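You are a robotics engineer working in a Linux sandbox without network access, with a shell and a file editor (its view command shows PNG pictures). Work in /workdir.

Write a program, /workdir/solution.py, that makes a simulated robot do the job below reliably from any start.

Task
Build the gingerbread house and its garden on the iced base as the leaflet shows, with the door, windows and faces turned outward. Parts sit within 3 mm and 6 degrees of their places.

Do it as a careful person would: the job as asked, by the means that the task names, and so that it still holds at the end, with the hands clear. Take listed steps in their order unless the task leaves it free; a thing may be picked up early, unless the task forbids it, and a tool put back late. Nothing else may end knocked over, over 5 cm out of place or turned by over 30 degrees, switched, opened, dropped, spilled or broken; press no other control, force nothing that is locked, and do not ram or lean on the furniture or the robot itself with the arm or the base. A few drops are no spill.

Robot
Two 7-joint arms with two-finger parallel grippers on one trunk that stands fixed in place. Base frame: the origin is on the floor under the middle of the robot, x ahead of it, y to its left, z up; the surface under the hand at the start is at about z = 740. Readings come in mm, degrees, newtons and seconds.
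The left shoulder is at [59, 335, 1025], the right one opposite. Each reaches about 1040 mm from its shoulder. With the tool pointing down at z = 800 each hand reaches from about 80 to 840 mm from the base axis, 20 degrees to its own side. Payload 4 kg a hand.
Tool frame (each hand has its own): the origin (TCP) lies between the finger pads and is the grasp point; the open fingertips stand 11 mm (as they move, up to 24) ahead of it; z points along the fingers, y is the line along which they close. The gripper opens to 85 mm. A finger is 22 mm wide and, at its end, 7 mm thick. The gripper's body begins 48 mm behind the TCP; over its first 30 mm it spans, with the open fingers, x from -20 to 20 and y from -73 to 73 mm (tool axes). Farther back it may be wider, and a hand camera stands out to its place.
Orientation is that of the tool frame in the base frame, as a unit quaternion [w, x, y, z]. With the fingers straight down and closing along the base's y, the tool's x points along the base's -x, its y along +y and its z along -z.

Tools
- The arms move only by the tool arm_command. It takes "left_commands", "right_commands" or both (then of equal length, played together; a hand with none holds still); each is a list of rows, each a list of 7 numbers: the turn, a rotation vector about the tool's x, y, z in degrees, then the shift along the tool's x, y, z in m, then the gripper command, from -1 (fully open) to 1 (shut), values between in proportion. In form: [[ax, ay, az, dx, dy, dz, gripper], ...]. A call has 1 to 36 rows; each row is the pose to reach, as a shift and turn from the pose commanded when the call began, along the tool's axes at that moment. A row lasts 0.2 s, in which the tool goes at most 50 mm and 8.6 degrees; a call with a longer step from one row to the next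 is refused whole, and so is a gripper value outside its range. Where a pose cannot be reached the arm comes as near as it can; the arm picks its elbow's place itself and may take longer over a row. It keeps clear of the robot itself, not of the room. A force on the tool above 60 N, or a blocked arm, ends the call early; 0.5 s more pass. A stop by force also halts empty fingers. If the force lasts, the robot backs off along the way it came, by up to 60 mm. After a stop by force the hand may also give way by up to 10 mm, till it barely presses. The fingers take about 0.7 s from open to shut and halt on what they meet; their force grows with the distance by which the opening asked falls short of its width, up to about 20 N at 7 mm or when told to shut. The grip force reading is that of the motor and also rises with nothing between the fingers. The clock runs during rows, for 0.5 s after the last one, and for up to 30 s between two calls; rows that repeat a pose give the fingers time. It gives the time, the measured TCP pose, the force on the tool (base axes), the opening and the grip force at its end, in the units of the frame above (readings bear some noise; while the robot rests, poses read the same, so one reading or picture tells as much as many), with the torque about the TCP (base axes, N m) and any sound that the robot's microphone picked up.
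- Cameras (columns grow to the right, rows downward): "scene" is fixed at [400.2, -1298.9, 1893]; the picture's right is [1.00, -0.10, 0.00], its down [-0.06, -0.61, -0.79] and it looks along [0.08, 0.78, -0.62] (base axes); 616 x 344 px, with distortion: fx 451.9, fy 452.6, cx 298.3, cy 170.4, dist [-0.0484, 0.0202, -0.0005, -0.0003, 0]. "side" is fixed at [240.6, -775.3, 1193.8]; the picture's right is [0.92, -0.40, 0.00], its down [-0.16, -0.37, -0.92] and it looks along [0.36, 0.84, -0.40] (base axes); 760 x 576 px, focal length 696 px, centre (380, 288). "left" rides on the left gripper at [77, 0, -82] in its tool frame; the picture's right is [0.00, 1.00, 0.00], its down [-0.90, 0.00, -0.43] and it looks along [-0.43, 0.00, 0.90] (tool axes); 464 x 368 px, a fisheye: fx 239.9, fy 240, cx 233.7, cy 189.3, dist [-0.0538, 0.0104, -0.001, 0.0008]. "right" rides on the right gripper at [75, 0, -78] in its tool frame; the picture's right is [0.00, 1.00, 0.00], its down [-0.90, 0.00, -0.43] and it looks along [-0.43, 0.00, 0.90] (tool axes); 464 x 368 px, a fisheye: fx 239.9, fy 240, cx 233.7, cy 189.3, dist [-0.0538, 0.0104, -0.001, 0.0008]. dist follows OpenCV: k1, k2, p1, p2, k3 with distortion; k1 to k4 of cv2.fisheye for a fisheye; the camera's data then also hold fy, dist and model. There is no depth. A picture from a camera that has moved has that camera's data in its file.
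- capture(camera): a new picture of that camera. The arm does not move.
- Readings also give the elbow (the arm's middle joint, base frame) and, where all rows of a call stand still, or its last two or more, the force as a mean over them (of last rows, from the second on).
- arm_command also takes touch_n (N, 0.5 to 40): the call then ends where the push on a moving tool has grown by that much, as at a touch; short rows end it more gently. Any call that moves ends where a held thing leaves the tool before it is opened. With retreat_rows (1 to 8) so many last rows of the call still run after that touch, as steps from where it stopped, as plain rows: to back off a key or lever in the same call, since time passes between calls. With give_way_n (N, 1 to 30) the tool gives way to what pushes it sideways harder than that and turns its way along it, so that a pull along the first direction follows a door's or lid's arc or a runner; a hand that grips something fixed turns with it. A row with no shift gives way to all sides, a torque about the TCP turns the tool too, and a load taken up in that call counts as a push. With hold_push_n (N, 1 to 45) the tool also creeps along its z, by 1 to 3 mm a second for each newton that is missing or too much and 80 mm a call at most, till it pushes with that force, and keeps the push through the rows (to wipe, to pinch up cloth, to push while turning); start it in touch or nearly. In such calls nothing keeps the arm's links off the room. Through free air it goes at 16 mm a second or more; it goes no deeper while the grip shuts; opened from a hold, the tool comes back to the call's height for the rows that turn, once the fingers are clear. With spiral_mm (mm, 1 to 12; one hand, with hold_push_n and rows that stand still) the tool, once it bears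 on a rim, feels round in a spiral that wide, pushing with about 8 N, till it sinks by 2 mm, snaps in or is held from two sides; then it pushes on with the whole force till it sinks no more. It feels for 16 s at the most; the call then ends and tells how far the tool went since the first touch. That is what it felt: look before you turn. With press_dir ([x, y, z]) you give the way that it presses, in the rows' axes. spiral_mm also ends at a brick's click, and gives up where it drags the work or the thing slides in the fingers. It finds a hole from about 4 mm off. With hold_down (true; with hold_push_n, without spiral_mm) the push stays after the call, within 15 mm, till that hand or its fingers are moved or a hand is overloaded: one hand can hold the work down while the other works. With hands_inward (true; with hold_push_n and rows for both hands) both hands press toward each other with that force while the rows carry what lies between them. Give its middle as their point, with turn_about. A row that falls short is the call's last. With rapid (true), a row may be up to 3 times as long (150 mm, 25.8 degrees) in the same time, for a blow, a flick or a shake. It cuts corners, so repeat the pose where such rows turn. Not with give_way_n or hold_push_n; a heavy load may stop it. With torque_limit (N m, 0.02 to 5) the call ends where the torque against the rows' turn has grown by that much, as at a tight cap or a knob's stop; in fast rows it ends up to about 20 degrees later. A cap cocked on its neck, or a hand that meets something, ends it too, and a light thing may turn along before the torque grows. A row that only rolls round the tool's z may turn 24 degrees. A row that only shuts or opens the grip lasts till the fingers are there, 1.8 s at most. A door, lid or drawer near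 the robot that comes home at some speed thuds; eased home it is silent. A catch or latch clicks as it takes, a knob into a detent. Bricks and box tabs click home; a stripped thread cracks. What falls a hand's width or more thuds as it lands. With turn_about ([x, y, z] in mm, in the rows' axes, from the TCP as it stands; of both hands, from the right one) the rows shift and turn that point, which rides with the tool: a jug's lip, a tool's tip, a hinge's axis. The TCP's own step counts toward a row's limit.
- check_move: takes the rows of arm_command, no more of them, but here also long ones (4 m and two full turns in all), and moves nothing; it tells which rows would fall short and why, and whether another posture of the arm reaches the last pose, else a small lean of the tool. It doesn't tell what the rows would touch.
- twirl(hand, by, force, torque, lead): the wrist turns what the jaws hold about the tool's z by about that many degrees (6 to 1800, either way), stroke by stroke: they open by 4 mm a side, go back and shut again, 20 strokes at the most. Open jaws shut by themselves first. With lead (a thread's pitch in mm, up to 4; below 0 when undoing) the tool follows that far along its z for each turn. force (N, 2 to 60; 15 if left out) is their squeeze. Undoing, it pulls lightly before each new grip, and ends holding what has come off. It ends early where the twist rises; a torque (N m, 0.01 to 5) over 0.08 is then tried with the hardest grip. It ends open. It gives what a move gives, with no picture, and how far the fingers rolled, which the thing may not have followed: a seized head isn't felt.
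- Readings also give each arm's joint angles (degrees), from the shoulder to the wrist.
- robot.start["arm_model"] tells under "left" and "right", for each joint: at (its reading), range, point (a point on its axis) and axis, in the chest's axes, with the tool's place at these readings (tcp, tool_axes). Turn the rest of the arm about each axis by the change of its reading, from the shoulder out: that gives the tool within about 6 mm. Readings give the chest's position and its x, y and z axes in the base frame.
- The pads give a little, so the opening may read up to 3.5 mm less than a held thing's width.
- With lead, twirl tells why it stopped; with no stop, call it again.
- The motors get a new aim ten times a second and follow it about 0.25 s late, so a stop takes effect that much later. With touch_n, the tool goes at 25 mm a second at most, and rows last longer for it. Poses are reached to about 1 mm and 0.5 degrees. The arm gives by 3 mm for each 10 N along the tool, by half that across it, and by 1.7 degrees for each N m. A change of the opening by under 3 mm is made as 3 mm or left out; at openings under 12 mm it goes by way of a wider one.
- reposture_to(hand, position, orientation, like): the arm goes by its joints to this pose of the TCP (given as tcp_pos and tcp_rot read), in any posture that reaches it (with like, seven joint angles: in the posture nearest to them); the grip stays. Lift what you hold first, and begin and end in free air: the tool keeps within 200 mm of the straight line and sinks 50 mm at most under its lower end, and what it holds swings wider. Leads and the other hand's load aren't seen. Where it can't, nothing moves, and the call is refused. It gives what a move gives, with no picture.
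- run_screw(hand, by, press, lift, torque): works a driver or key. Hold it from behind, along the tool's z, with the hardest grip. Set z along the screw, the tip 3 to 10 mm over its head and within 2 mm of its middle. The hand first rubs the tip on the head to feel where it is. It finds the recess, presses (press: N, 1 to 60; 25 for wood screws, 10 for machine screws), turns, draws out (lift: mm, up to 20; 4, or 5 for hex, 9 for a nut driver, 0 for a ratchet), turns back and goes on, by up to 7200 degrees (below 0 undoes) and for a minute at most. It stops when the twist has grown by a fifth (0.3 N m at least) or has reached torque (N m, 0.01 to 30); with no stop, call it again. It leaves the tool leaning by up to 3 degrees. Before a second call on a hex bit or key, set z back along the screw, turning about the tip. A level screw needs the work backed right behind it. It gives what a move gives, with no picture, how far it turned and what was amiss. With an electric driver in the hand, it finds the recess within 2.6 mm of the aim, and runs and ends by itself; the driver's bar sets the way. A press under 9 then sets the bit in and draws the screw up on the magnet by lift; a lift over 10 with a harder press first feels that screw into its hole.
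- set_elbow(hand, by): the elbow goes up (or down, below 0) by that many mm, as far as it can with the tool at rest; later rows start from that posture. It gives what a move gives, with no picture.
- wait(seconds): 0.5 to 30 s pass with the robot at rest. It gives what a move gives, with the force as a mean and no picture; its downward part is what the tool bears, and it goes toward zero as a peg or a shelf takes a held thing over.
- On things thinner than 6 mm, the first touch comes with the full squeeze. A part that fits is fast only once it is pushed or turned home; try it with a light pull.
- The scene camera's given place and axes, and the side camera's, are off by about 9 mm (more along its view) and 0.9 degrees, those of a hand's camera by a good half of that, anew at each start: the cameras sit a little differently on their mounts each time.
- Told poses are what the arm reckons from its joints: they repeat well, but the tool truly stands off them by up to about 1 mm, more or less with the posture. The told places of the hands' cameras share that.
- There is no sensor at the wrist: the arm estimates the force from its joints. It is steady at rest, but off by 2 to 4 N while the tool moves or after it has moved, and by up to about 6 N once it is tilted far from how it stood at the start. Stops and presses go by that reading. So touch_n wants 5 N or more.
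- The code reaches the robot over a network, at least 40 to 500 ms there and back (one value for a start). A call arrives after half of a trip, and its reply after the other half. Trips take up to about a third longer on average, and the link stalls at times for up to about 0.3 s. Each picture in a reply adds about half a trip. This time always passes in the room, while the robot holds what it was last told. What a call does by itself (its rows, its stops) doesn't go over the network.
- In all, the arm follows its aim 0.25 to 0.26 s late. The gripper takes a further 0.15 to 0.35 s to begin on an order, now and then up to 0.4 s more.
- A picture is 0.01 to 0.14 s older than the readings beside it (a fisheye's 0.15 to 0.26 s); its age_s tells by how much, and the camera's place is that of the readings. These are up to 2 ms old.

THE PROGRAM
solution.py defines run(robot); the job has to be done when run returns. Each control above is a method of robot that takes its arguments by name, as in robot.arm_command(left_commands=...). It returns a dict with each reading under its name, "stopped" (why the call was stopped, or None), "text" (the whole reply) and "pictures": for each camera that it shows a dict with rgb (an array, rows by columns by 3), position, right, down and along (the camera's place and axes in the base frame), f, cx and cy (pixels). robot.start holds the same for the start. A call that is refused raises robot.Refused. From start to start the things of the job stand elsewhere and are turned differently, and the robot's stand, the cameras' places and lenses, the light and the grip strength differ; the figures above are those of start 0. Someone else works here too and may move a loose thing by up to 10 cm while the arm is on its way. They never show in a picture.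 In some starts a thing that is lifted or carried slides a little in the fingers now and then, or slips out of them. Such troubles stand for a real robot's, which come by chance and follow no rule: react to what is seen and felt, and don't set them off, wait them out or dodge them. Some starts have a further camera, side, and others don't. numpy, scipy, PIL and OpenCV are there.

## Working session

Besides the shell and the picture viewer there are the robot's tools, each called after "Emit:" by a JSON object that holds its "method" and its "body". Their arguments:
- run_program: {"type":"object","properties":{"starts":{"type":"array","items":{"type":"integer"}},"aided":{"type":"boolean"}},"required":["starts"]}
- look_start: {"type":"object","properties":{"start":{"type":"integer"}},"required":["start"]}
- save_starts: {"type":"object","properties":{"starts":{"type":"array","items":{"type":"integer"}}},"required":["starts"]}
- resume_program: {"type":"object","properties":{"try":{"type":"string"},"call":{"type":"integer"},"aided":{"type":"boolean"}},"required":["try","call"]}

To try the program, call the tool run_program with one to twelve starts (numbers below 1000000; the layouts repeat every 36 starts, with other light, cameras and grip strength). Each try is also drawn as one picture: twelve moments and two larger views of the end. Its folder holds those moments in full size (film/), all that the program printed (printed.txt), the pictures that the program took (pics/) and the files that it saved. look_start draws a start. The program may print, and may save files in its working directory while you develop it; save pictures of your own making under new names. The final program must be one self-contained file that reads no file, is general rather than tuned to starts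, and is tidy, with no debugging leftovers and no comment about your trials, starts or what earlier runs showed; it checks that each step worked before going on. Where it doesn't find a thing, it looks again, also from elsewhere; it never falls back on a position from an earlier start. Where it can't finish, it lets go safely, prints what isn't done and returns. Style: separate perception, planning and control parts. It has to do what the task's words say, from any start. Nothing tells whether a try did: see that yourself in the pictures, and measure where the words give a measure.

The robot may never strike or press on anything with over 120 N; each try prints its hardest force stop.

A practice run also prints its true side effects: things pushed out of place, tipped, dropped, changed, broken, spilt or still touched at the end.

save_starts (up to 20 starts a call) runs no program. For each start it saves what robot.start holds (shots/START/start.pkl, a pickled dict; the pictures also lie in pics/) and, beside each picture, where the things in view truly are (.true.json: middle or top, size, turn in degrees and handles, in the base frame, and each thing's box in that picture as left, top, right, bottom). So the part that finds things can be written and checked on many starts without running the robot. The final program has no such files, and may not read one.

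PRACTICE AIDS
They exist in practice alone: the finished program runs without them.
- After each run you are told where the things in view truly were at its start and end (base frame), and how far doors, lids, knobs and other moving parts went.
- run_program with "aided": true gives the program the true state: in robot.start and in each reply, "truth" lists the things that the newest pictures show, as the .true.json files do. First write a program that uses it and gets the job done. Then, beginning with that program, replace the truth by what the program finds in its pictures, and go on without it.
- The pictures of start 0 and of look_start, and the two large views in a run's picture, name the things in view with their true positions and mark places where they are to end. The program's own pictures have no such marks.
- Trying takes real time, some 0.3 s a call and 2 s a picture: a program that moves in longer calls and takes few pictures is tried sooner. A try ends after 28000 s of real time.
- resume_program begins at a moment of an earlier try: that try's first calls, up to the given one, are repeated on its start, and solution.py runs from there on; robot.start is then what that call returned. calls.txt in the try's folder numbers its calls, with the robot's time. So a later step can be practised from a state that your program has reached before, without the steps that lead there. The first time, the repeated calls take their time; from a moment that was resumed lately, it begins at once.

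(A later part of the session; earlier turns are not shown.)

```bash
cd /workdir; head -c 29000 src/4_planning.py
```

```text
# =====================================================================================
# Planning
# =====================================================================================

SHOULDERS = {"left": np.array([59.0, 335.0, 1025.0]), "right": np.array([59.0, -335.0, 1025.0])}
UPPER_ARM, FOREARM, WRIST = 421.0, 314.5, 309.5
MAX_REACH, MAX_TWIST = 726.0, 162.0
FINGERS_DOWN = frame(ry=180)
NEAR_EDGE = 275.0       # nothing is moved nearer to the robot than this, lest it leave the table
STICK_ROOM = 85.0       # the stick can be picked up beside the house from this distance to the base
HOVER = 10.0     # how far a held part stays from everything while it is lined up


class Trouble(Exception):
    """A step did not work or cannot be done."""


def forearm(side, point, axis):
    """The forearm's direction and the wrist's distance from the shoulder, for a TCP and a tool axis."""
    reach = point - WRIST * axis - SHOULDERS[side]
    line, distance = unit(reach), np.clip(norm(reach, axis=-1, keepdims=True), 200.0, 733.0)
    along = (UPPER_ARM ** 2 - FOREARM ** 2 + distance ** 2) / (2 * distance)
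    across = unit(np.cross(UP, line))
    elbow = unit(np.cross(line, across) + across * (0.3 if side == "left" else -0.3))
    return unit(line * (distance - along) - elbow * np.sqrt(UPPER_ARM ** 2 - along ** 2)), norm(reach, axis=-1)


def tool_pose(side, point, axis, twist_angle):
    """The pose with this TCP and tool axis in which the last joint stands at about this angle."""
    y = unit(np.cross(axis, forearm(side, point, axis)[0]))
    return make_pose(np.c_[np.cross(y, axis), y, axis], point) @ frame(rz=twist_angle)


def posture(side, poses):
    """For tool poses: the wrist's distance from the shoulder, its bend and its twist."""
    x, y, axis, point = np.moveaxis(poses[..., :3, :], -1, 0)
    arm, distance = forearm(side, point, axis)
    bend = np.arccos(np.clip(dot(arm, axis), -1, 1))
    return distance, np.degrees(bend), np.degrees(np.arctan2(-dot(arm, y), dot(arm, x)))


def twist(side, poses):
    return posture(side, poses)[2]


def strain(side, poses):
    """How near the arm is to its limits in tool poses; over 1 is out of reach."""
    distance, bend, turn = posture(side, poses)
    near_trunk = np.maximum(420 - poses[..., 0, 3] + WRIST * poses[..., 0, 2], 0) / 220
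    return np.max(np.abs([(distance - 540) / (MAX_REACH - 540), (bend - 62) / 50, turn / MAX_TWIST, near_trunk]), axis=0)


def within_reach(side, pose, pivot, limit=MAX_REACH):
    """The pose, leaned about a point toward the shoulder as far as the arm's length needs."""
    for _ in range(8):
        wrist = pose[:3, 3] - WRIST * pose[:3, 2]
        excess = norm(wrist - SHOULDERS[side]) - limit
        if excess < 0.1:
            break
        axis = np.cross(unit(wrist - SHOULDERS[side]), wrist - pivot)
        pose = turned(pose, unit(axis) * min(math.degrees(excess / norm(axis)), 10.0), pivot)
    return pose


def gaze(side, target, distance, twist_angle, tilt=(0.0, 0.0, 0.0)):
    """A tool pose that points down at a target from a distance, so that its camera has it in clear view."""
    axis = unit(0.15 * unit(target - SHOULDERS[side]) - UP + tilt)
    leaned = within_reach(side, tool_pose(side, target - axis * distance, axis, 0.0), target, 700.0)
    return tool_pose(side, leaned[:3, 3], leaned[:3, 2], twist_angle)


def clearance(boxes, pose, cloud):
    """The distance of boxes, given in the frame of a pose, from the table and from a cloud of points."""
    free = (np.minimum(boxes[:, 0] * pose[2, :3], boxes[:, 1] * pose[2, :3]).sum(1) + pose[2, 3]).min() - TABLE_Z
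    free, points = min(free, 20.0), pose[:3, :3].T @ (cloud - pose[:3, 3]).T
    points = points[:, ((points > boxes.min((0, 1))[:, None] - 20) & (points < boxes.max((0, 1))[:, None] + 20)).all(0)]
    beyond = np.maximum(np.maximum(boxes[:, 0, :, None] - points, points - boxes[:, 1, :, None]), 0)
    return min(free, math.sqrt((beyond ** 2).sum(1).min(initial=np.inf)))


def raised(side, course, length, start, end, openings, load, cloud, low=False):
    """Poses along a course (the pose at a share of the way and a height), raised until the hand and its load are clear."""
    boxes = np.r_[finger_boxes(min(openings)), hand_boxes(max(openings))]
    pivot = UP * fingertip(min(openings)) if load is None else load.local[:3, 3]

    def room(pose):
        free = clearance(boxes, pose, cloud)
        return free if load is None else min(free, clearance(load.model.bounds[None], pose @ load.local, cloud) + 6 * low)

    ends = [(pose[:3, 3], room(pose)) for pose in (start, end)]

    @functools.cache
    def station(share, z):
        """The pose there, and whether it is too near to something."""
        pose = course(share, z)
        pose = within_reach(side, pose, apply(pose, pivot), MAX_REACH + 3)
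        return pose, room(pose) < min([18.0] + [0.7 * free - 0.5 + 0.2 * norm(pose[:3, 3] - at) for at, free in ends])

    shares = np.linspace(0, 1, 2 + int(length / 12))
    heights = np.interp(shares, (0, 1), (start[2, 3], end[2, 3]))
    if load:
        heights[1:-1] = heights.min() + (0 if low else 20)
    for _ in range(45):
        heights = np.max(heights - length * np.abs(shares - shares[:, None]) * (2 if low else 1), axis=1)
        poses, tight = zip(*map(station, shares, heights))
        if not any(tight):
            return [*poses, end]
        heights += 8 * np.array(tight)
    raise Trouble("no clear way for the %s hand" % side)


def route(side, start, start_twist, end, openings, load, cloud):
    """The straight way from start to end, over what stands between them."""
    turn = twist(side, end) - start_twist

    def course(share, z):
        axis, point = (start + (end - start) * share)[:3, 2:].T
        return tool_pose(side, np.r_[point[:2], z], unit(axis), start_twist + turn * share)

    length = norm((end - start)[:2, 3]) + 1.5 * abs(turn) + 100 * norm((end - start)[:3, 2])
    return raised(side, course, length, start, end, openings, load, cloud)


def low_route(side, start, start_twist, end, openings, load, cloud):
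    """The way that holds a load high, where a fall would break it, for the shortest time.

    The load stays level and is turned on its way to a point beside its goal. It is tilted at the last.
    """
    first, last = start @ load.local, end @ load.local
    turn = start_twist - twist(side, end)
    turn += (heading(last) - heading(first) - turn + 180) % 360 - 180
    tilts = [to_step(inverse(level(pose)) @ pose) for pose in (first, last)]
    across = unit(np.cross(UP, (last - first)[:3, 3]))

    def by_way_of(aside, bulge):
        corner = norm((shifted(last, aside) - first)[:2, 3]) + abs(turn) + abs(bulge) + 1
        length = corner + norm(aside)

        def course(share, z):
            early, late = min(share * length / corner, 1.0), smooth(1 - (1 - share) * length / max(norm(aside), 110))
            point = (first[:3, 3] + (last - first)[:3, 3] * early + across * bulge * math.sin(math.pi * early)
                     + aside * np.interp(share * length, (0, corner, length), (0, 1, 0)))
            pose = frame(*point, rz=heading(first) + turn * early) @ from_step(tilts[0] * (1 - early) + tilts[1] * late)
            pose = pose @ inverse(load.local)
            return shifted(pose, UP * (z - pose[2, 3]))

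        return raised(side, course, length, start, end, openings, load, cloud, True)

    def risk(way):
        tools = np.array(even_steps(way, 10.0, 2.8))
        loads = (tools @ load.local)[:, :3, 3]
        if strain(side, tools).max() > 1.04 or loads[:, 0].min() < min(loads[0, 0] - 1, NEAR_EDGE + 20):
            return np.inf
        return sum(0.05 + smooth((z - TABLE_Z - 25) / 80) for z in loads[:, 2])

    def ranked(asides, bulges):
        found = []
        for aside, bulge in itertools.product(asides, bulges):
            with contextlib.suppress(Trouble):
                found.append((risk(way := by_way_of(aside, bulge)), way, aside))
        return sorted(found, key=lambda entry: entry[0])

    def has_room(aside):
        waiting = frame(*(last[:3, 3] + aside)[:2], TABLE_Z + 35, rz=heading(last))
        return unit(aside) @ unit((last - first)[:3, 3]) < 0.8 and clearance(load.model.bounds[None], waiting, cloud) > 5

    plain = ranked(filter(has_room, (direction(angle) * size for angle in range(0, 360, 30) for size in (60, 105, 150, 195))), [0])
    bent = ranked([aside for _, _, aside in plain[:4]], (-100, -50, 50, 100))
    return min([route(side, start, start_twist, end, openings, load, cloud)] + [way for _, way, _ in plain[:1] + bent[:1]], key=risk)


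def viewpoints(scene, side, twist_now, part):
    """Poses from which a hand's camera sees a cookie face on or a rod from above, the best first and each from another side."""
    target = apply(part.pose, part.model.middle)
    normal = part.pose[:3, 2] if part.model in (ROOF, STICK, CANE) else part.pose[:3, 1]
    cloud, others = scene.cloud(), solids_of([thing for thing in scene if thing is not part])
    axes = [-direction(turn) * direction(tilt)[1] - UP * direction(tilt)[0] for turn in range(0, 360, 30) for tilt in (10, 28)]
    poses = np.array([tool_pose(side, target - axis * distance, axis, angle)
                      for axis in axes for distance in (110, 150) for angle in range(-135, 136, 45)])
    poses = poses[strain(side, poses) < 0.95]
    eyes, points = poses[:, :3, :3] @ CAMERA + poses[:, :3, 3], apply(part.pose, part.model.cloud[::5])
    seen = (first_hits(others, eye, points - eye)[0] > 0.99 for eye in eyes)
    worth = (np.abs(unit(eyes - target) @ normal) * [share.mean() for share in seen]
             - norm(eyes - target, axis=1) / 1000 - np.abs(twist(side, poses) - twist_now) / 1500)
    taken = []
    for k in np.argsort(-worth):
        if all(norm(eyes[k] - eye) > 110 for eye in taken) and clearance(hand_boxes(85), poses[k], cloud) >= 20:
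            taken.append(eyes[k])
            yield poses[k]


class Hold:
    """A way to hold a thing: the tool's pose in the thing's frame and the openings that go with it.

    The open hand comes and goes along the thing's z, or along its own axis if 'axial'.
    """

    def __init__(self, anchor, depth, width, squeezed, play, cost, leans=(0,), axial=False):
        self.tool = anchor @ FINGERS_DOWN @ frame(z=depth - fingertip(width))
        self.way_out = anchor[:3, 2] if axial else UP
        self.width, self.squeezed, self.cost, self.leans = width, squeezed, cost, np.array(leans)
        self.wide, self.loose, self.by_faces = width + 2 * play, width + play, width == 7


def face_hold(anchor, cost):
    """A cookie by its faces. It breaks in a harder grip, and it may be leaned in its slot for reach."""
    return Hold(anchor, 12, 7, 6.4, 8, cost, (0, -3, 3, -6, 6))


def cookie_holds(*anchors):
    """With the hand tilted in the cookie's plane."""
    return [face_hold(frame(x, 0, z, ry=tilt) @ frame(rz=flip), abs(tilt) / 35 + abs(x) / 12)
            for x, z in anchors for tilt in (0, -12, 12, -24, 24, -35, 35) for flip in (0, 180)]


def peg_holds():
    """A gable by one of its pegs, which lets the hand lean far out of its plane."""
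    x, z = on_slope(31, 2)
    return [Hold(frame(rz=turn) @ frame(x, 0, z, ry=PITCH) @ frame(rx=tilt, z=abs(tilt) / 16) @ frame(rz=flip), 0, 18, 17.2, 6, 5,
                 axial=True)
            for turn in (0, 180) for tilt in (-24, -14, 14, 24) for flip in (-90, 90)]


def branch_holds():
    """By the branches on one side, which leaves room for the forked tree."""
    return [face_hold(frame(rz=turn) @ frame(7 + direction(tilt) @ (11, 12, 0), 0, 60 - tilt / 4, ry=tilt) @ frame(rz=flip), tilt / 35)
            for turn in (0, 180) for tilt in (0, 12, 24, 35) for flip in (0, 180)]


def tip_holds():
    """A tree by the tips of its top branches, which lets the hand lean far out of its plane."""
    return [Hold(frame(z=57, rx=tilt) @ frame(rz=turn), 10, 41, 39.6, 6, 4 + abs(tilt) / 35)
            for tilt in (-15, 15, -25, 25, -35, 35) for turn in (-90, 90)]


def knob_holds():
    """By the knob, with the lowest corner of the fingers just clear of the roof."""
    return [Hold(frame(z=8 + np.abs(direction(tilt)) @ (12, 11, 0), ry=tilt, rz=turn), 12, 19.2, 17.8, 8, abs(tilt) / 40)
            for turn in range(0, 360, 30) for tilt in (0, -14, 14, -27, 27, -40, 40)]


def cane_holds():
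    """Across the hook, which keeps the hand slim toward the house."""
    return [Hold(frame(10.2, shift, 57 - abs(tilt) / 9, rx=tilt) @ frame(rz=turn), 12, 29, 24.5, 6,
                 abs(tilt) / 35 + abs(shift) / 12)
            for shift in (0, -6, 6) for tilt in (0, -12, 12, -24, 24, -35, 35) for turn in (-90, 90)]


def stick_holds(spots, squeezed):
    """From above, with the lowest corner of the fingers just under the stick's axis. Best with an end under the camera."""
    return [Hold(frame(x + 7 * np.sign(tilt), 0, 11 * abs(direction(tilt)[1]) - 3.4, ry=tilt) @ frame(rz=flip),
                 0, 10, squeezed, 7, abs(tilt) / 4 + abs(x) / 20 + 3 * (x * direction(flip)[0] > 30))
            for x in spots for tilt in (0, -12, 12, -24, 24) for flip in (0, 180)]


HOLDS = {DOOR_GABLE: cookie_holds((0, 103)) + peg_holds(), WINDOW_GABLE: cookie_holds((0, 103)) + peg_holds(),
         WALL: cookie_holds((0, 62)), FENCE: cookie_holds((0, 24), (-12, 24), (12, 24), (-24, 24), (24, 24)),
         MAN: cookie_holds((0, 57)), SNOWMAN: cookie_holds((0, 47)), FORKED_TREE: cookie_holds((0, 58)) + tip_holds(),
         POINTED_TREE: branch_holds() + tip_holds(), ROOF: knob_holds(), CANE: cane_holds(),
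         STICK: stick_holds((0, -25, 25, -50, 50), 7.2)}


class Place:
    """Where a part belongs: its equally good poses, and its way there along its own z.

    The part is clear of all at 'depth' above its seat, meets what guides it at 'entry', and is let
    go at 'drop' above its seat. It is set again if it is seen off by more than 'slack' (mm, degrees).
    It is lined up 'aside' along its y, where it shows against the icing rather than against its slot.
    """

    def __init__(self, name, model, poses, depth=TAB_DEPTH, entry=TAB_DEPTH, drop=0.0, slack=(4.0, 6.0), aside=0.0):
        self.name, self.model, self.poses, self.release = name, model, poses, frame(z=drop)
        self.depth, self.entry, self.slack, self.aside = depth, entry, slack, aside


def leaflet_steps():
    """The places on the base in the order of the leaflet; those in one list take parts that are alike."""
    house = frame(HOUSE_X, np.mean(GABLE_Y))
    slot = {name: frame(*centre) for name, centre in GARDEN_SLOTS.items()}
    x, z = on_slope(ROOF_SIZE[0] / 2 + 0.5, 0)
    ridge = house @ frame(z=APEX + STICK_RADIUS + 0.2)
    sides = (("right", 0), ("left", 180))
    return [[Place("door gable", DOOR_GABLE, [frame(HOUSE_X, GABLE_Y[0])])],
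            [Place("window gable", WINDOW_GABLE, [frame(HOUSE_X, GABLE_Y[1], rz=180)])],
            [Place(name + " wall", WALL, [house @ frame(rz=turn) @ frame(50, rz=90)], 80, 40) for name, turn in sides],
            [Place(name + " roof", ROOF, [house @ frame(rz=turn) @ frame(x, 0, z, ry=PITCH)], 14, 12, 0.5) for name, turn in sides],
            *([Place(name, model, [slot[name]], aside=-10)]
              for name, model in (("gingerbread man", MAN), ("snowman", SNOWMAN), ("forked tree", FORKED_TREE))),
            [Place("peppermint stick", STICK, [ridge @ frame(rz=turn) for turn in (-90, 90)], 10, 3, 2.3, (2.4, 6.0))],
            [Place(name + " fence", FENCE, [slot[name + " fence"]], aside=10) for name, _ in sides],
            [Place("pointed tree", POINTED_TREE, [slot["forked tree"] @ frame(rz=turn) for turn in (-90, 90)], 76, 40)],
            [Place(name + " cane", CANE, [frame(x, CANE_Y, rz=turn)], 9, 9, 1.0, (4.0, 10.0))
             for (name, turn), x in zip(sides, CANE_X[::-1])]]


def strain_cost(side, tools, limit=1.0):
    """The cost of reaching each of some groups of tool poses; infinite beyond the limit."""
    worst = strain(side, tools).max(-1)
    return np.where(worst > limit, np.inf, 6 * np.maximum(worst - 0.6, 0) ** 2 + 100 * np.maximum(worst - 0.95, 0))


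def crowding_cost(tools, opening, cloud):
    free = min(clearance(hand_boxes(opening), tool, cloud) for tool in tools)
    return max(10 - free, 0) / 5 if free > 0.5 else np.inf


class Pick:
    """The cheapest way for one hand to take a part in one hold. A cane may first be given a spin in its hole."""

    def __init__(self, side, part, hold, cloud, spin=0):
        self.side, self.part, self.hold, self.spin, self.cost = side, part, hold, spin, np.inf
        tools = np.array([[self.tool(lean, rise) for rise in (0, TAB_DEPTH + 3)] for lean in hold.leans])
        costs = hold.cost + 0.25 * np.abs(hold.leans) + abs(spin) / 90 + strain_cost(side, tools)
        for k in np.argsort(costs):
            if costs[k] < self.cost:
                cost = costs[k] + crowding_cost(tools[k], self.opening(hold.leans[k]), cloud)
                if cost < self.cost:
                    self.cost, self.lean, self.twist = cost, hold.leans[k], twist(side, tools[k, 0])

    def tool(self, lean, rise=0.0):
        start = along_line(*self.part.pose[:3, [3, 0]].T) if len(self.hold.leans) > 1 else spun(self.part.pose, self.spin)
        return start @ frame(rx=lean) @ frame(*self.hold.way_out * rise) @ self.hold.tool

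    def opening(self, lean):
        """Wide enough to pass the top of a part that does not yet lean as the hand does."""
        if len(self.hold.leans) == 1:
            return self.hold.wide
        top = apply(inverse(self.tool(lean)) @ self.part.pose, (0, 0, self.part.model.bounds[1, 2]))
        return self.hold.wide + 2 * abs(top[1])


class Plan:
    """A pick, and the pose of a place to which it brings the part.

    A cane's tip is steered along the camera's line of sight, so that it does not matter how far
    off the tip is. The roof must not stand in that line.
    """

    def __init__(self, pick, place, goal):
        self.pick, self.place, self.goal, self.cost = pick, place, goal, pick.cost
        eye = apply(pick.hold.tool, CAMERA)
        self.slope = eye * (1, 1, 0) / (eye[2] + TAB_DEPTH) * (place.model is CANE)
        self.hover = shifted(self.over(place.depth + HOVER), (0, place.aside, 0) - 4 * unit(self.slope))
        self.tools = np.array([goal @ place.release @ pose @ pick.hold.tool for pose in (np.eye(4), self.hover)])
        toward_house = goal[1, :3] @ self.slope
        self.cost += np.inf if toward_house > 0.22 else 2.0 * (toward_house > -0.2 and place.model is CANE)

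    def over(self, rise):
        """The part's pose on its way down, relative to where it is let go."""
        return frame(*(UP * rise + self.slope * max(rise - self.place.entry - 1, 0)))


def picks_for(scene, part):
    """The ways to take a part that touch nothing else."""
    cloud = scene.cloud(without=[part])
    cloud = cloud[norm(cloud - part.pose[:3, 3], axis=1) < 300]
    spins = (0, -90, 90) if part.model is CANE and part.parent.model is RACK else (0,)
    picks = (Pick(side, part, hold, cloud, spin) for side in SHOULDERS for hold in HOLDS[part.model] for spin in spins)
    return [pick for pick in picks if pick.cost < np.inf]


def spinning_pick(scene, cane, angle):
    """The best way to hold a cane for a spin in its hole, or None."""
    cloud = scene.cloud(without=[cane])

    def cost(pick):
        way = np.array([turned(pick.tool(0), UP * angle * share, cane.pose[:3, 3]) for share in (0.25, 0.5, 0.75, 1.0)])
        return pick.cost + strain_cost(pick.side, way) + crowding_cost(way, pick.hold.loose, cloud) + 99 * (abs(pick.twist - angle) > 170)

    return min((pick for pick in picks_for(scene, cane) if not pick.spin and cost(pick) < np.inf), key=cost, default=None)


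def crossing_cost(scene, roof, goal):
    """The cost of the tall things, other than the house, between a roof and the front of its eave."""
    cloud = scene.cloud(without=scene.family(scene["base"]) + [roof])
    way = np.linspace(roof.pose[:3, 3], goal[:3, 3] + direction(heading(goal)) * 130, 12)
    return np.mean([(cloud[norm((cloud - point)[:, :2], axis=1) < 100, 2] - TABLE_Z - 20).max(initial=0) for point in way]) / 6


def step_plans(scene, parts, places, origin):
    """The plans for each pair of a part and a place, whose poses are given in the frame 'origin'."""
    plans = {}
    for part in parts:
        cloud, picks = scene.cloud(without=[part]), picks_for(scene, part)
        for place in places:
            near = cloud[norm(cloud - (origin @ place.poses[0])[:3, 3], axis=1) < 300]
            plans[part, place] = [Plan(pick, place, goal) for pick in picks for goal in place.poses]
            crossing = crossing_cost(scene, part, origin @ place.poses[0]) if part.model is ROOF else 0.0
            for plan in (plan for plan in plans[part, place] if plan.cost < np.inf):
                plan.cost += crowding_cost(origin @ plan.tools, plan.pick.hold.loose, near) + crossing
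    return plans


def cheapest(plans, origin, limit):
    """The cost of the best of some plans, with the reach at the place, and that plan. 99 stands for none."""
    best = (99.0, None)
    for side in SHOULDERS:
        own = [plan for plan in plans if plan.pick.side == side and plan.cost < np.inf]
        if own:
            tools = origin @ np.array([plan.tools for plan in own])
            turning = np.abs(twist(side, tools[:, 0]) - [plan.pick.twist for plan in own]) / 400
            costs = strain_cost(side, tools, limit) + turning + [plan.cost for plan in own]
            best = min(best, (costs.min(), own[costs.argmin()]), key=lambda entry: entry[0])
    return best


def pair_up(plans, origin, limit=1.0):
    """Pairs like parts with their places at the least cost. Gives the costs and plans, cheapest first."""
    parts, places = (list(dict.fromkeys(keys)) for keys in zip(*plans))
    best = {pair: cheapest(options, origin, limit) for pair, options in plans.items()}
    pairings = [[best[pair] for pair in zip(order, places)] for order in itertools.permutations(parts)]
    return sorted(min(pairings, key=lambda pairing: sum(cost for cost, _ in pairing)), key=lambda entry: entry[0])


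def forecast(scene, steps):
    """The plans of all steps, each made as if those before were done and the base stood free."""
    scene, result = scene.copy(), []
    base = scene["base"]
    base.put(shifted(level(base.pose), (0, 3000, 0)), None)
    for places in steps:
        parts = [thing for thing in scene if thing.model is places[0].model and thing.parent is not base]
        if places[0].model is not STICK:
            result.append(step_plans(scene, parts, places, base.pose))
        for part, place in zip(parts, places):
            part.put(base.pose @ place.poses[0], base)
    return result


class Move:
    """A shift of the base by open fingers behind its edges: one hand pushes it, two hands lift it between them."""

    GAP = 7.0

    def __init__(self, tools, shift):
        self.tools, self.shift = tools, shift


def edge_tools(base, turn, skew, tilts):
    """Tool poses behind the edge that faces away from a side of the base, for a push through its middle at a skew."""
    depth, width = BASE_SIZE[:2] if turn % 180 == 0 else BASE_SIZE[1::-1]
    along = np.clip(-depth / 2 * math.tan(math.radians(skew)), 56 - width / 2, width / 2 - 56)
    edge = base.pose @ frame(rz=turn) @ frame(-depth / 2, along)
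    for deepest, tilt, flip in itertools.product((12.0, 7.5, 4.5), tilts, (0, 180)):
        c, s = direction(tilt)[:2]
        drop = deepest - 11 * abs(s)
        foot = level(edge) @ frame(-Move.GAP - (11 + max(s, 0) * drop) / c, 0, -drop, ry=tilt)
        yield foot @ frame(rz=flip) @ FINGERS_DOWN @ frame(z=-fingertip(85))


class Leeway:
    """How far the base, and a hand at its edge, can be shifted without touching anything else."""

    def __init__(self, scene, ignored=()):
        self.base, self.everything = scene["base"], scene.cloud(without=ignored)
        self.cloud = scene.cloud(without=scene.family(self.base) + [scene["peppermint stick"]])
        around = [thing for thing in scene if thing.parent is None and thing.model not in (BASE, STICK)]
        self.feet = [apply(thing.pose, thing.model.cloud[thing.model.cloud[:, 2] < 30]) for thing in around]

    def of_base(self, line):
        """Ever longer shifts along a line."""
        needed = [min(margin(BASE, self.base.pose, foot) - 1, 15) for foot in self.feet]
        nearest = apply(self.base.pose, BASE.cloud)[:, 0].min()

        def free(shift):
            return (all(margin(BASE, shifted(self.base.pose, shift), foot) >= need for foot, need in zip(self.feet, needed))
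                    and nearest + shift[0] >= min(nearest, NEAR_EDGE))

        return list(itertools.takewhile(free, np.outer(np.arange(12, 200, 12), line)))

    def of_hand(self, sides, tools, shifts):
        """The hand and its pose that go along with the most of these shifts, and those shifts."""
        best = ((0, 0.0), None, None)
        for side, tool in itertools.product(sides, [tool for tool in tools if clearance(hand_boxes(85), tool, self.everything) > 1]):
            way = [tool] + [shifted(tool, shift + unit(shift) * Move.GAP) for shift in shifts]
            way = list(itertools.takewhile(lambda pose: strain(side, pose) < 1 and clearance(hand_boxes(85), pose, self.cloud) > 3, way))
            if way:
                cost = strain_cost(side, np.array(way)) + slant(tool @ FINGERS_DOWN) / 35 + tool[2, 3] / 4
                best = max(best, ((len(way) - 1, -cost), side, tool), key=lambda option: option[0])
        return {best[1]: best[2]}, shifts[:best[0][0]]


def pushes(scene, ignored=()):
    """The straight pushes of the base by one hand."""
    leeway, base = Leeway(scene, ignored), scene["base"]
    for turn, skew in itertools.product(range(0, 360, 90), range(-27, 28, 9)):
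        tools, shifts = leeway.of_hand(SHOULDERS, edge_tools(base, turn, skew, (0, 12, -12, 24, -24, 35)),
                                       leeway.of_base(direction(heading(base.pose) + turn + skew)))
        yield from (Move(tools, shift) for shift in shifts)


def lifts(scene):
    """The straight moves of the base between both hands."""
    leeway, base = Leeway(scene), scene["base"]
    to_the_right = max(range(0, 360, 90), key=lambda turn: -direction(heading(base.pose) + turn)[1])
    for line in map(direction, range(0, 360, 12)):
        tools, shifts = {}, leeway.of_base(line)
        for side, turn in zip(SHOULDERS, (to_the_right, to_the_right + 180)):
            tool, shifts = leeway.of_hand([side], edge_tools(base, turn, 0, (0, -12)), shifts)
            tools.update(tool)
        yield from (Move(tools, shift) for shift in shifts)


def reaching_push(scene, steps, ignored=()):
    """The push that best brings the places of some steps within reach; None if they are, or if none helps."""
    plans, origin = forecast(scene, steps), level(scene["base"].pose)

    def cost(shift):
        return sum(cost for step in plans for cost, _ in pair_up(step, shifted(origin, shift), 0.99)) + norm(shift) / 15

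    if (now := cost(np.zeros(3))) < 99:
        return None
    push = min(pushes(scene, ignored), key=lambda push: cost(push.shift), default=None)
    return push if push and cost(push.shift) < now - 50 else None


def stick_margins(scene, shift):
    """How far the stick is from the base at the start, the middle and the end of a shift."""
    stick = stick_axis(scene["peppermint stick"].pose)
    return [margin(BASE, shifted(scene["base"].pose, shift * share), stick) for share in (0, 0.5, 1)]


def freeing_push(scene):
    """A short push of the base away from the stick, or else one that shoves the stick a little, to make room for that."""
    options = [(stick_margins(scene, push.shift)[2], push) for push in pushes(scene)]
    wanted = 60 if any(free > 28 for free, _ in options) else -30
    return min(options, key=lambda option: abs(option[0] - wanted) + (norm(option[1].shift) + option[1].shift[0]) / 8,
               default=(0, None))[1]


def baring_move(scene, bases):
    """The move that is likeliest to get the base off the stick, given the poses that the base has had on it.

    The stick stays behind when the base is lifted. Where no lift is promising, the base is pushed
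    uphill, which rolls the stick along for half of the way and so makes room for one.
    """
    seen = scene["peppermint stick"].pose
    sticks, weights = (stick_axis(seen)[None], np.ones(1)) if in_work_area(seen[:3, 3]) else hidden_sticks(bases)

    def worth(shift):
        points = apply(inverse(shifted(level(bases[-1]), shift)), sticks)
        depths = (np.array(BASE_SIZE[:2]) / 2 - np.abs(points[..., :2])).min(2).max(1)
        return weights @ ((depths < -5) - np.maximum(depths, -30) / 150)

    lift = max(lifts(scene), key=lambda move: worth(move.shift), default=None)
    if lift and worth(lift.shift) > wo
```

```bash
cd /workdir; tail -c +29001 src/4_planning.py; cat dev/hook.py; cat dev/ed.py; cat dev/res.sh; cat dev/t93.py
```

```text
rth(np.zeros(3)) + 0.3:
        return lift
    return min(pushes(scene), key=lambda push: push.shift @ bases[-1][:3, 2], default=lift)


def parking_places(scene, shift):
    """Free spots on the table for the stick, clear of the base's way, the best first."""
    base = scene["base"]
    cloud = np.vstack([scene.cloud(without=[scene["peppermint stick"]])[::2]]
                      + [apply(shifted(base.pose, shift * share), BASE.cloud[::3]) for share in (0.5, 1)])

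    def worth(spot):
        from_base = min(margin(BASE, shifted(base.pose, step), stick_axis(spot)) for step in (0, shift))
        return min(margin(STICK, spot, cloud), 45) + min(from_base, STICK_ROOM + 10) - norm(spot[:2, 3] - (480, 0)) / 30

    spots = [frame(x, y, TABLE_Z + STICK_RADIUS, rz=turn) for x in range(340, 741, 25) for y in range(-400, 401, 40)
             for turn in (0, 45, 90, 135)]
    spots = sorted((spot for spot in spots if stick_axis(spot)[:, 0].min() > NEAR_EDGE + 15), key=worth, reverse=True)
    return [Place("free spot", STICK, [spot, spot @ frame(rz=180)], 20, 3, 0.5) for spot in spots[:40]]


def parking_plan(scene, shift, picks):
    """The plan that brings the stick to the best free spot with one of some picks, or None."""
    for place in parking_places(scene, shift):
        if plan := cheapest([Plan(pick, place, goal) for pick in picks for goal in place.poses], np.eye(4), 0.95)[1]:
            return plan
    return None

import pickle, sys, traceback, time, os
np.set_printoptions(precision=2, suppress=True, linewidth=200)
_log = open('log.txt', 'a')
def log(*a): _log.write(' '.join(map(str, a)) + '\n'); _log.flush()
class _Robot:
    def __init__(s, r, n=0): s.r = r; s.start = r.start; s.Refused = r.Refused; s.n = n; s.truth = {}; s.npic = 0; s.t = r.start.get('time_s', 0)
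    def __getattr__(s, name):
        f = getattr(s.r, name)
        def call(**kw):
            s.n += 1
            rep = f(**kw)
            s.t = rep.get('time_s', s.t)
            if name == 'capture': s.pic = rep['pictures'][kw['camera']]; s.truth = rep.get('truth', [])
            txt = rep.get('text', '')
            snd = [l for l in txt.split('\n') if 'sound' in l.lower() or 'crash' in l or 'thud' in l]
            if rep.get('stopped') or snd: log('   !! call', s.n, name, rep.get('stopped'), snd)
            if rep.get('stopped'): log('      text:', txt[:700].replace('\n', ' | '))
            return rep
        return call
G = {}
def _state(b):
    return dict(things={t.name: (t.local.copy(), getattr(t.parent, 'name', None) or getattr(t.parent, 'side', None)) for t in b.scene},
                arms={s: (a.calibration.values.copy(), a.calibration.table_colour, a.aim, a.asked, a.load and a.load.name) for s, a in b.arms.items()},
                filled=dict(b.filled), readings={k: v for k, v in b.arms['left'].readings.items() if k not in ('pictures', 'truth')}, n=G['r'].n)
def _restore(b, st):
    for n, (l, p) in st['things'].items():
        b.scene[n].local = l; b.scene[n].parent = b.arms.get(p) or b.scene.things.get(p)
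    for s, (v, c, aim, asked, load) in st['arms'].items():
        a = b.arms[s]; a.calibration.values = v; a.calibration.table_colour = c; a.aim = aim; a.asked = asked; a.load = b.scene.things.get(load)
    b.filled = dict(st['filled'])
def _wrap(cls, name, before=None, after=None):
    f = getattr(cls, name) if isinstance(cls, type) else cls[name]
    def g(*a, **k):
        if before: before(*a, **k)
        r = f(*a, **k)
        if after: after(r, *a, **k)
        return r
    if isinstance(cls, type): setattr(cls, name, g)
    else: cls[name] = g
def _after_look(v, arm):
    r = G['r']; r.npic += 1; v.tag = 'v%03d' % r.n
    pickle.dump((r.pic, arm.side, _state(G['b']), r.truth), open(v.tag + '.pkl', 'wb'))
    log('  look', v.tag, arm.side, 't', r.t)
_wrap(Arm, 'look', after=_after_look)
def _after_fit(f, scene, views, thing, sigma, radii, about=None, start=None, members=None):
    if sys._getframe(2).f_code.co_name in ('measure', 'sight', 'confirm') or (members and sigma is STEADY):
        log('    fit', thing.name, len(views), f.step, '%d/%d' % (f.hits, f.count))
_wrap(Scene, 'fit', after=_after_fit)
def _after_follow(r, arm, poses, stride=42.0, **o):
    e = to_step(inverse(poses[-1]) @ arm.pose)
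    log('  move', G['r'].n, arm.side, poses[-1][:3, 3], 'err', e, 'F', arm.read('ft_force'), 'w', arm.opening, arm.read('finger_force'), 'j', np.round(arm.read('joint angles')).astype(int), 'tw %.0f' % arm.twist, 't', G['r'].t, r or '')
_wrap(Arm, 'follow', after=_after_follow)
_wrap(Arm, 'grip', after=lambda r, arm, w: log('  grip', G['r'].n, arm.side, w, arm.opening, arm.read('finger_force')))
_wrap(globals(), 'calibrate', after=lambda r, views, scene, level: log('  cal', level, np.array(r), scene['base'].pose[:3, 3], round(heading(scene['base'].pose), 2), round(slant(scene['base'].pose), 2), *['\n     %s' % a.calibration.values for a in G['b'].arms.values()]))
_wrap(globals(), 'locate', after=lambda r, scene, views, t: log('  locate', t.name, r, t.pose[:3, 3], round(heading(t.pose), 1), round(slant(t.pose), 1), _true(t) if t.model is ROOF else ''))
_wrap(globals(), 'find_stick', after=lambda r, scene, views: log('  stick', None if r is None else (r[:3, 3], round(heading(r), 1), round(slant(r), 1))))
_wrap(globals(), 'find_trapped_stick', after=lambda r, scene, views: log('  trapped', None if r is None else (r[:3, 3], round(heading(r), 1)), [(t['centre'], t['yaw']) for t in G['r'].truth if 'stick' in t['name']]))
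_wrap(Arm, 'reset_posture', before=lambda a: G.update(j0=(G['r'].n, list(a.read('joint angles')))), after=lambda r, a: G['r'].n > G['j0'][0] and log('  reposture', a.side, G['j0'], a.read('joint angles'), a.told[:3, 3]))
_wrap(Builder, 'spin', before=lambda b, c, angle: log('SPIN', c.name, round(angle, 1)))
def _true(part, pose=None):
    tr = G['r'].truth; pose = part.pose if pose is None else pose
    if not tr: return ''
    B = [t for t in tr if 'iced' in t['name']]
    if B: G['bo'] = (np.array(B[0]['centre']) - apply(G['b'].base.pose, BASE.middle)) * (1, 1, 0)
    c = apply(pose, part.model.middle); t = min(tr, key=lambda t: norm(np.array(t['centre']) - c))
    return 'true %s %s dyaw %.1f tilt %s' % (t['name'][-8:], pose[:3, :3].T @ (np.array(t['centre']) - c - G.get('bo', 0)), (t['yaw'] - heading(pose) + 45) % 90 - 45, t['tilt'])
_wrap(globals(), "measure", after=lambda r, scene, view, part, *a, **k: log('    measured', r, part.name, _true(part)))
_wrap(globals(), 'measure_edge_on', before=lambda scene, view, part, *a: G.update(p0=part.pose), after=lambda r, scene, view, part, *a: log('    slid', to_step(inverse(G['p0']) @ part.pose)[:3], _true(part)))
_wrap(globals(), "measure_stem", before=lambda scene, view, part: G.update(p0=part.pose), after=lambda r, scene, view, part: log("    stem", to_step(inverse(G["p0"]) @ part.pose), _true(part)))
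def _before_pick(b, p):
    pickle.dump(_state(b), open('s%03d.pkl' % G['r'].n, 'wb'))
    log('PICK', p.part.name, p.side, 'call', G['r'].n, 'cost %.1f' % p.cost, 'lean', p.lean, 'hold', to_step(p.hold.tool @ FINGERS_DOWN), 'cpu %.0f' % time.process_time())
_wrap(Builder, 'pick', before=_before_pick)
def _after_check(r, b, plan):
    part = plan.pick.part; goal = b.base.pose @ plan.goal
    log('  DONE', plan.place.name, 'est err', to_step(inverse(goal) @ part.pose), _true(part, goal))
_wrap(Builder, 'put', before=lambda b, plan, parent: (log('PUT', plan.place.name, 'call', G['r'].n)))
_wrap(Builder, 'check', after=_after_check)
def _mark(what):
    def f(b, *a):
        pickle.dump(_state(b), open('s%03d.pkl' % G['r'].n, 'wb')); log(what, 'call', G['r'].n, *[({k: to_step(t @ FINGERS_DOWN).round() for k, t in x.tools.items()}, x.shift.round()) for x in a if isinstance(x, Move)])
    return f
_wrap(Builder, 'move_base', before=_mark('PUSH'))
_wrap(Arm, 'heave', after=lambda r, arm, shift: log('  heaved', G['r'].n, [(a.pose[:3, 3], a.read('ft_force')) for a in (arm, arm.other)]))
_print = print
def print(*a): _print(*a); log('SAY', *a)
def begin(robot, state=None):
    st = pickle.load(open(state, 'rb')) if state else None
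    G['r'] = r = _Robot(robot, st['n'] if st else 0)
    if st: r.start = {**st['readings'], **robot.start}
    G['b'] = b = Builder(r)
    if st: _restore(b, st)
    return b
def run(robot):
    t0 = time.time()
    try: main(robot)
    except Exception: log(traceback.format_exc()); _print(traceback.format_exc()[-150:])
    log('END sim', G['r'].t, 'pics', G['r'].npic, 'cpu %.0f' % time.process_time())
    pickle.dump(_state(G['b']), open('end.pkl', 'wb'))
def old_slots(b):
    b.base.local = b.base.local @ frame(1.4)
    for t in b.scene:
        if t.parent is b.base: t.local = frame(-1.4) @ t.local
    b.filled = {k: (n, frame(-1.4) @ g) for k, (n, g) in b.filled.items()}
    for rack, contents in RACK_CONTENTS.items():
        for n, m, p in contents:
            if m is CANE and b.scene[n].parent is b.scene[rack]: b.scene[n].local = p
def dropping(b, shares, model=None):
    go = Arm.go
    def g(arm, way):
        if arm.load and arm.load.model is (model or ROOF) and shares and len(way) > 8:
            s = shares.pop(0)
            if s:
                go(arm, way[:int(len(way) * s)]); log('DROP at', arm.load.pose[:3, 3], round(slant(arm.load.pose))); arm.grip(34)
        go(arm, way)
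    Arm.go = g
def until(b, name):
    k = [i for i, s in enumerate(b.steps) if name in s[0].name][0]; b.steps = b.steps[:k + 1]
def sub(f,a,b):
    f='/workdir/src/'+{1:'1_geometry',2:'2_kit',3:'3_perception',4:'4_planning',5:'5_control',6:'6_job'}[f]+'.py'
    s=open(f).read(); assert s.count(a)==1,(f,a,s.count(a)); open(f,'w').write(s.replace(a,b))
def between(f,a,b,new):
    p='/workdir/src/'+{1:'1_geometry',2:'2_kit',3:'3_perception',4:'4_planning',5:'5_control',6:'6_job'}[f]+'.py'
    s=open(p).read(); assert s.count(a)==1,(a,s.count(a)); i=s.index(a); j=s.index(b,i) if b else len(s)
    open(p,'w').write(s[:i]+new+s[j:])
#!/bin/bash
# res.sh RUN CALL [python body]: builds a solution that resumes from a pickled state
d=$(ls -d /workdir/runs/$1* | head -1); f=$(printf "$d/s%03d.pkl" $2); ls $f || exit 1
cat > /workdir/dev/m_res.py <<E
def main(robot):
    b = begin(robot, '$f')
    ${3:-b.survey = lambda: None; b.build()}
E
cd /workdir && python dev/build.py dev/hook.py dev/m_res.py && python -c "import solution"
from dev.rv import *
b=builder(pickle.load(open('runs/061_start108/end.pkl','rb')))
place=b.open_steps()[0][0]; part=b.scene['front cane']
def show():
    for h in HOLDS[CANE]:
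        pk=type('P',(),dict(hold=h,cost=0,side='right'))(); pl=Plan(pk,place,place.poses[0]); s=to_step(h.tool@FINGERS_DOWN).round()
        if pl.cost==np.inf: continue
        T=b.base.pose@pl.tools
        cl=sorted((min(clearance(hand_boxes(h.loose),t,apply(x.pose,x.model.cloud)) for t in T),x.name) for x in b.scene if x.parent is b.base)[:2]
        if strain('right',T).max()<1.1: print(s,pl.cost,'%.2f'%strain('right',T).max(),[(round(c,1),n) for c,n in cl])
show(); print()
for places in b.steps:
    for p in places:
        if p.name in b.filled and p.model is not CANE:
            t=b.scene[b.filled[p.name]]; t.local=min(p.poses,key=lambda g:gap(g,t.local)[1])
show()
```

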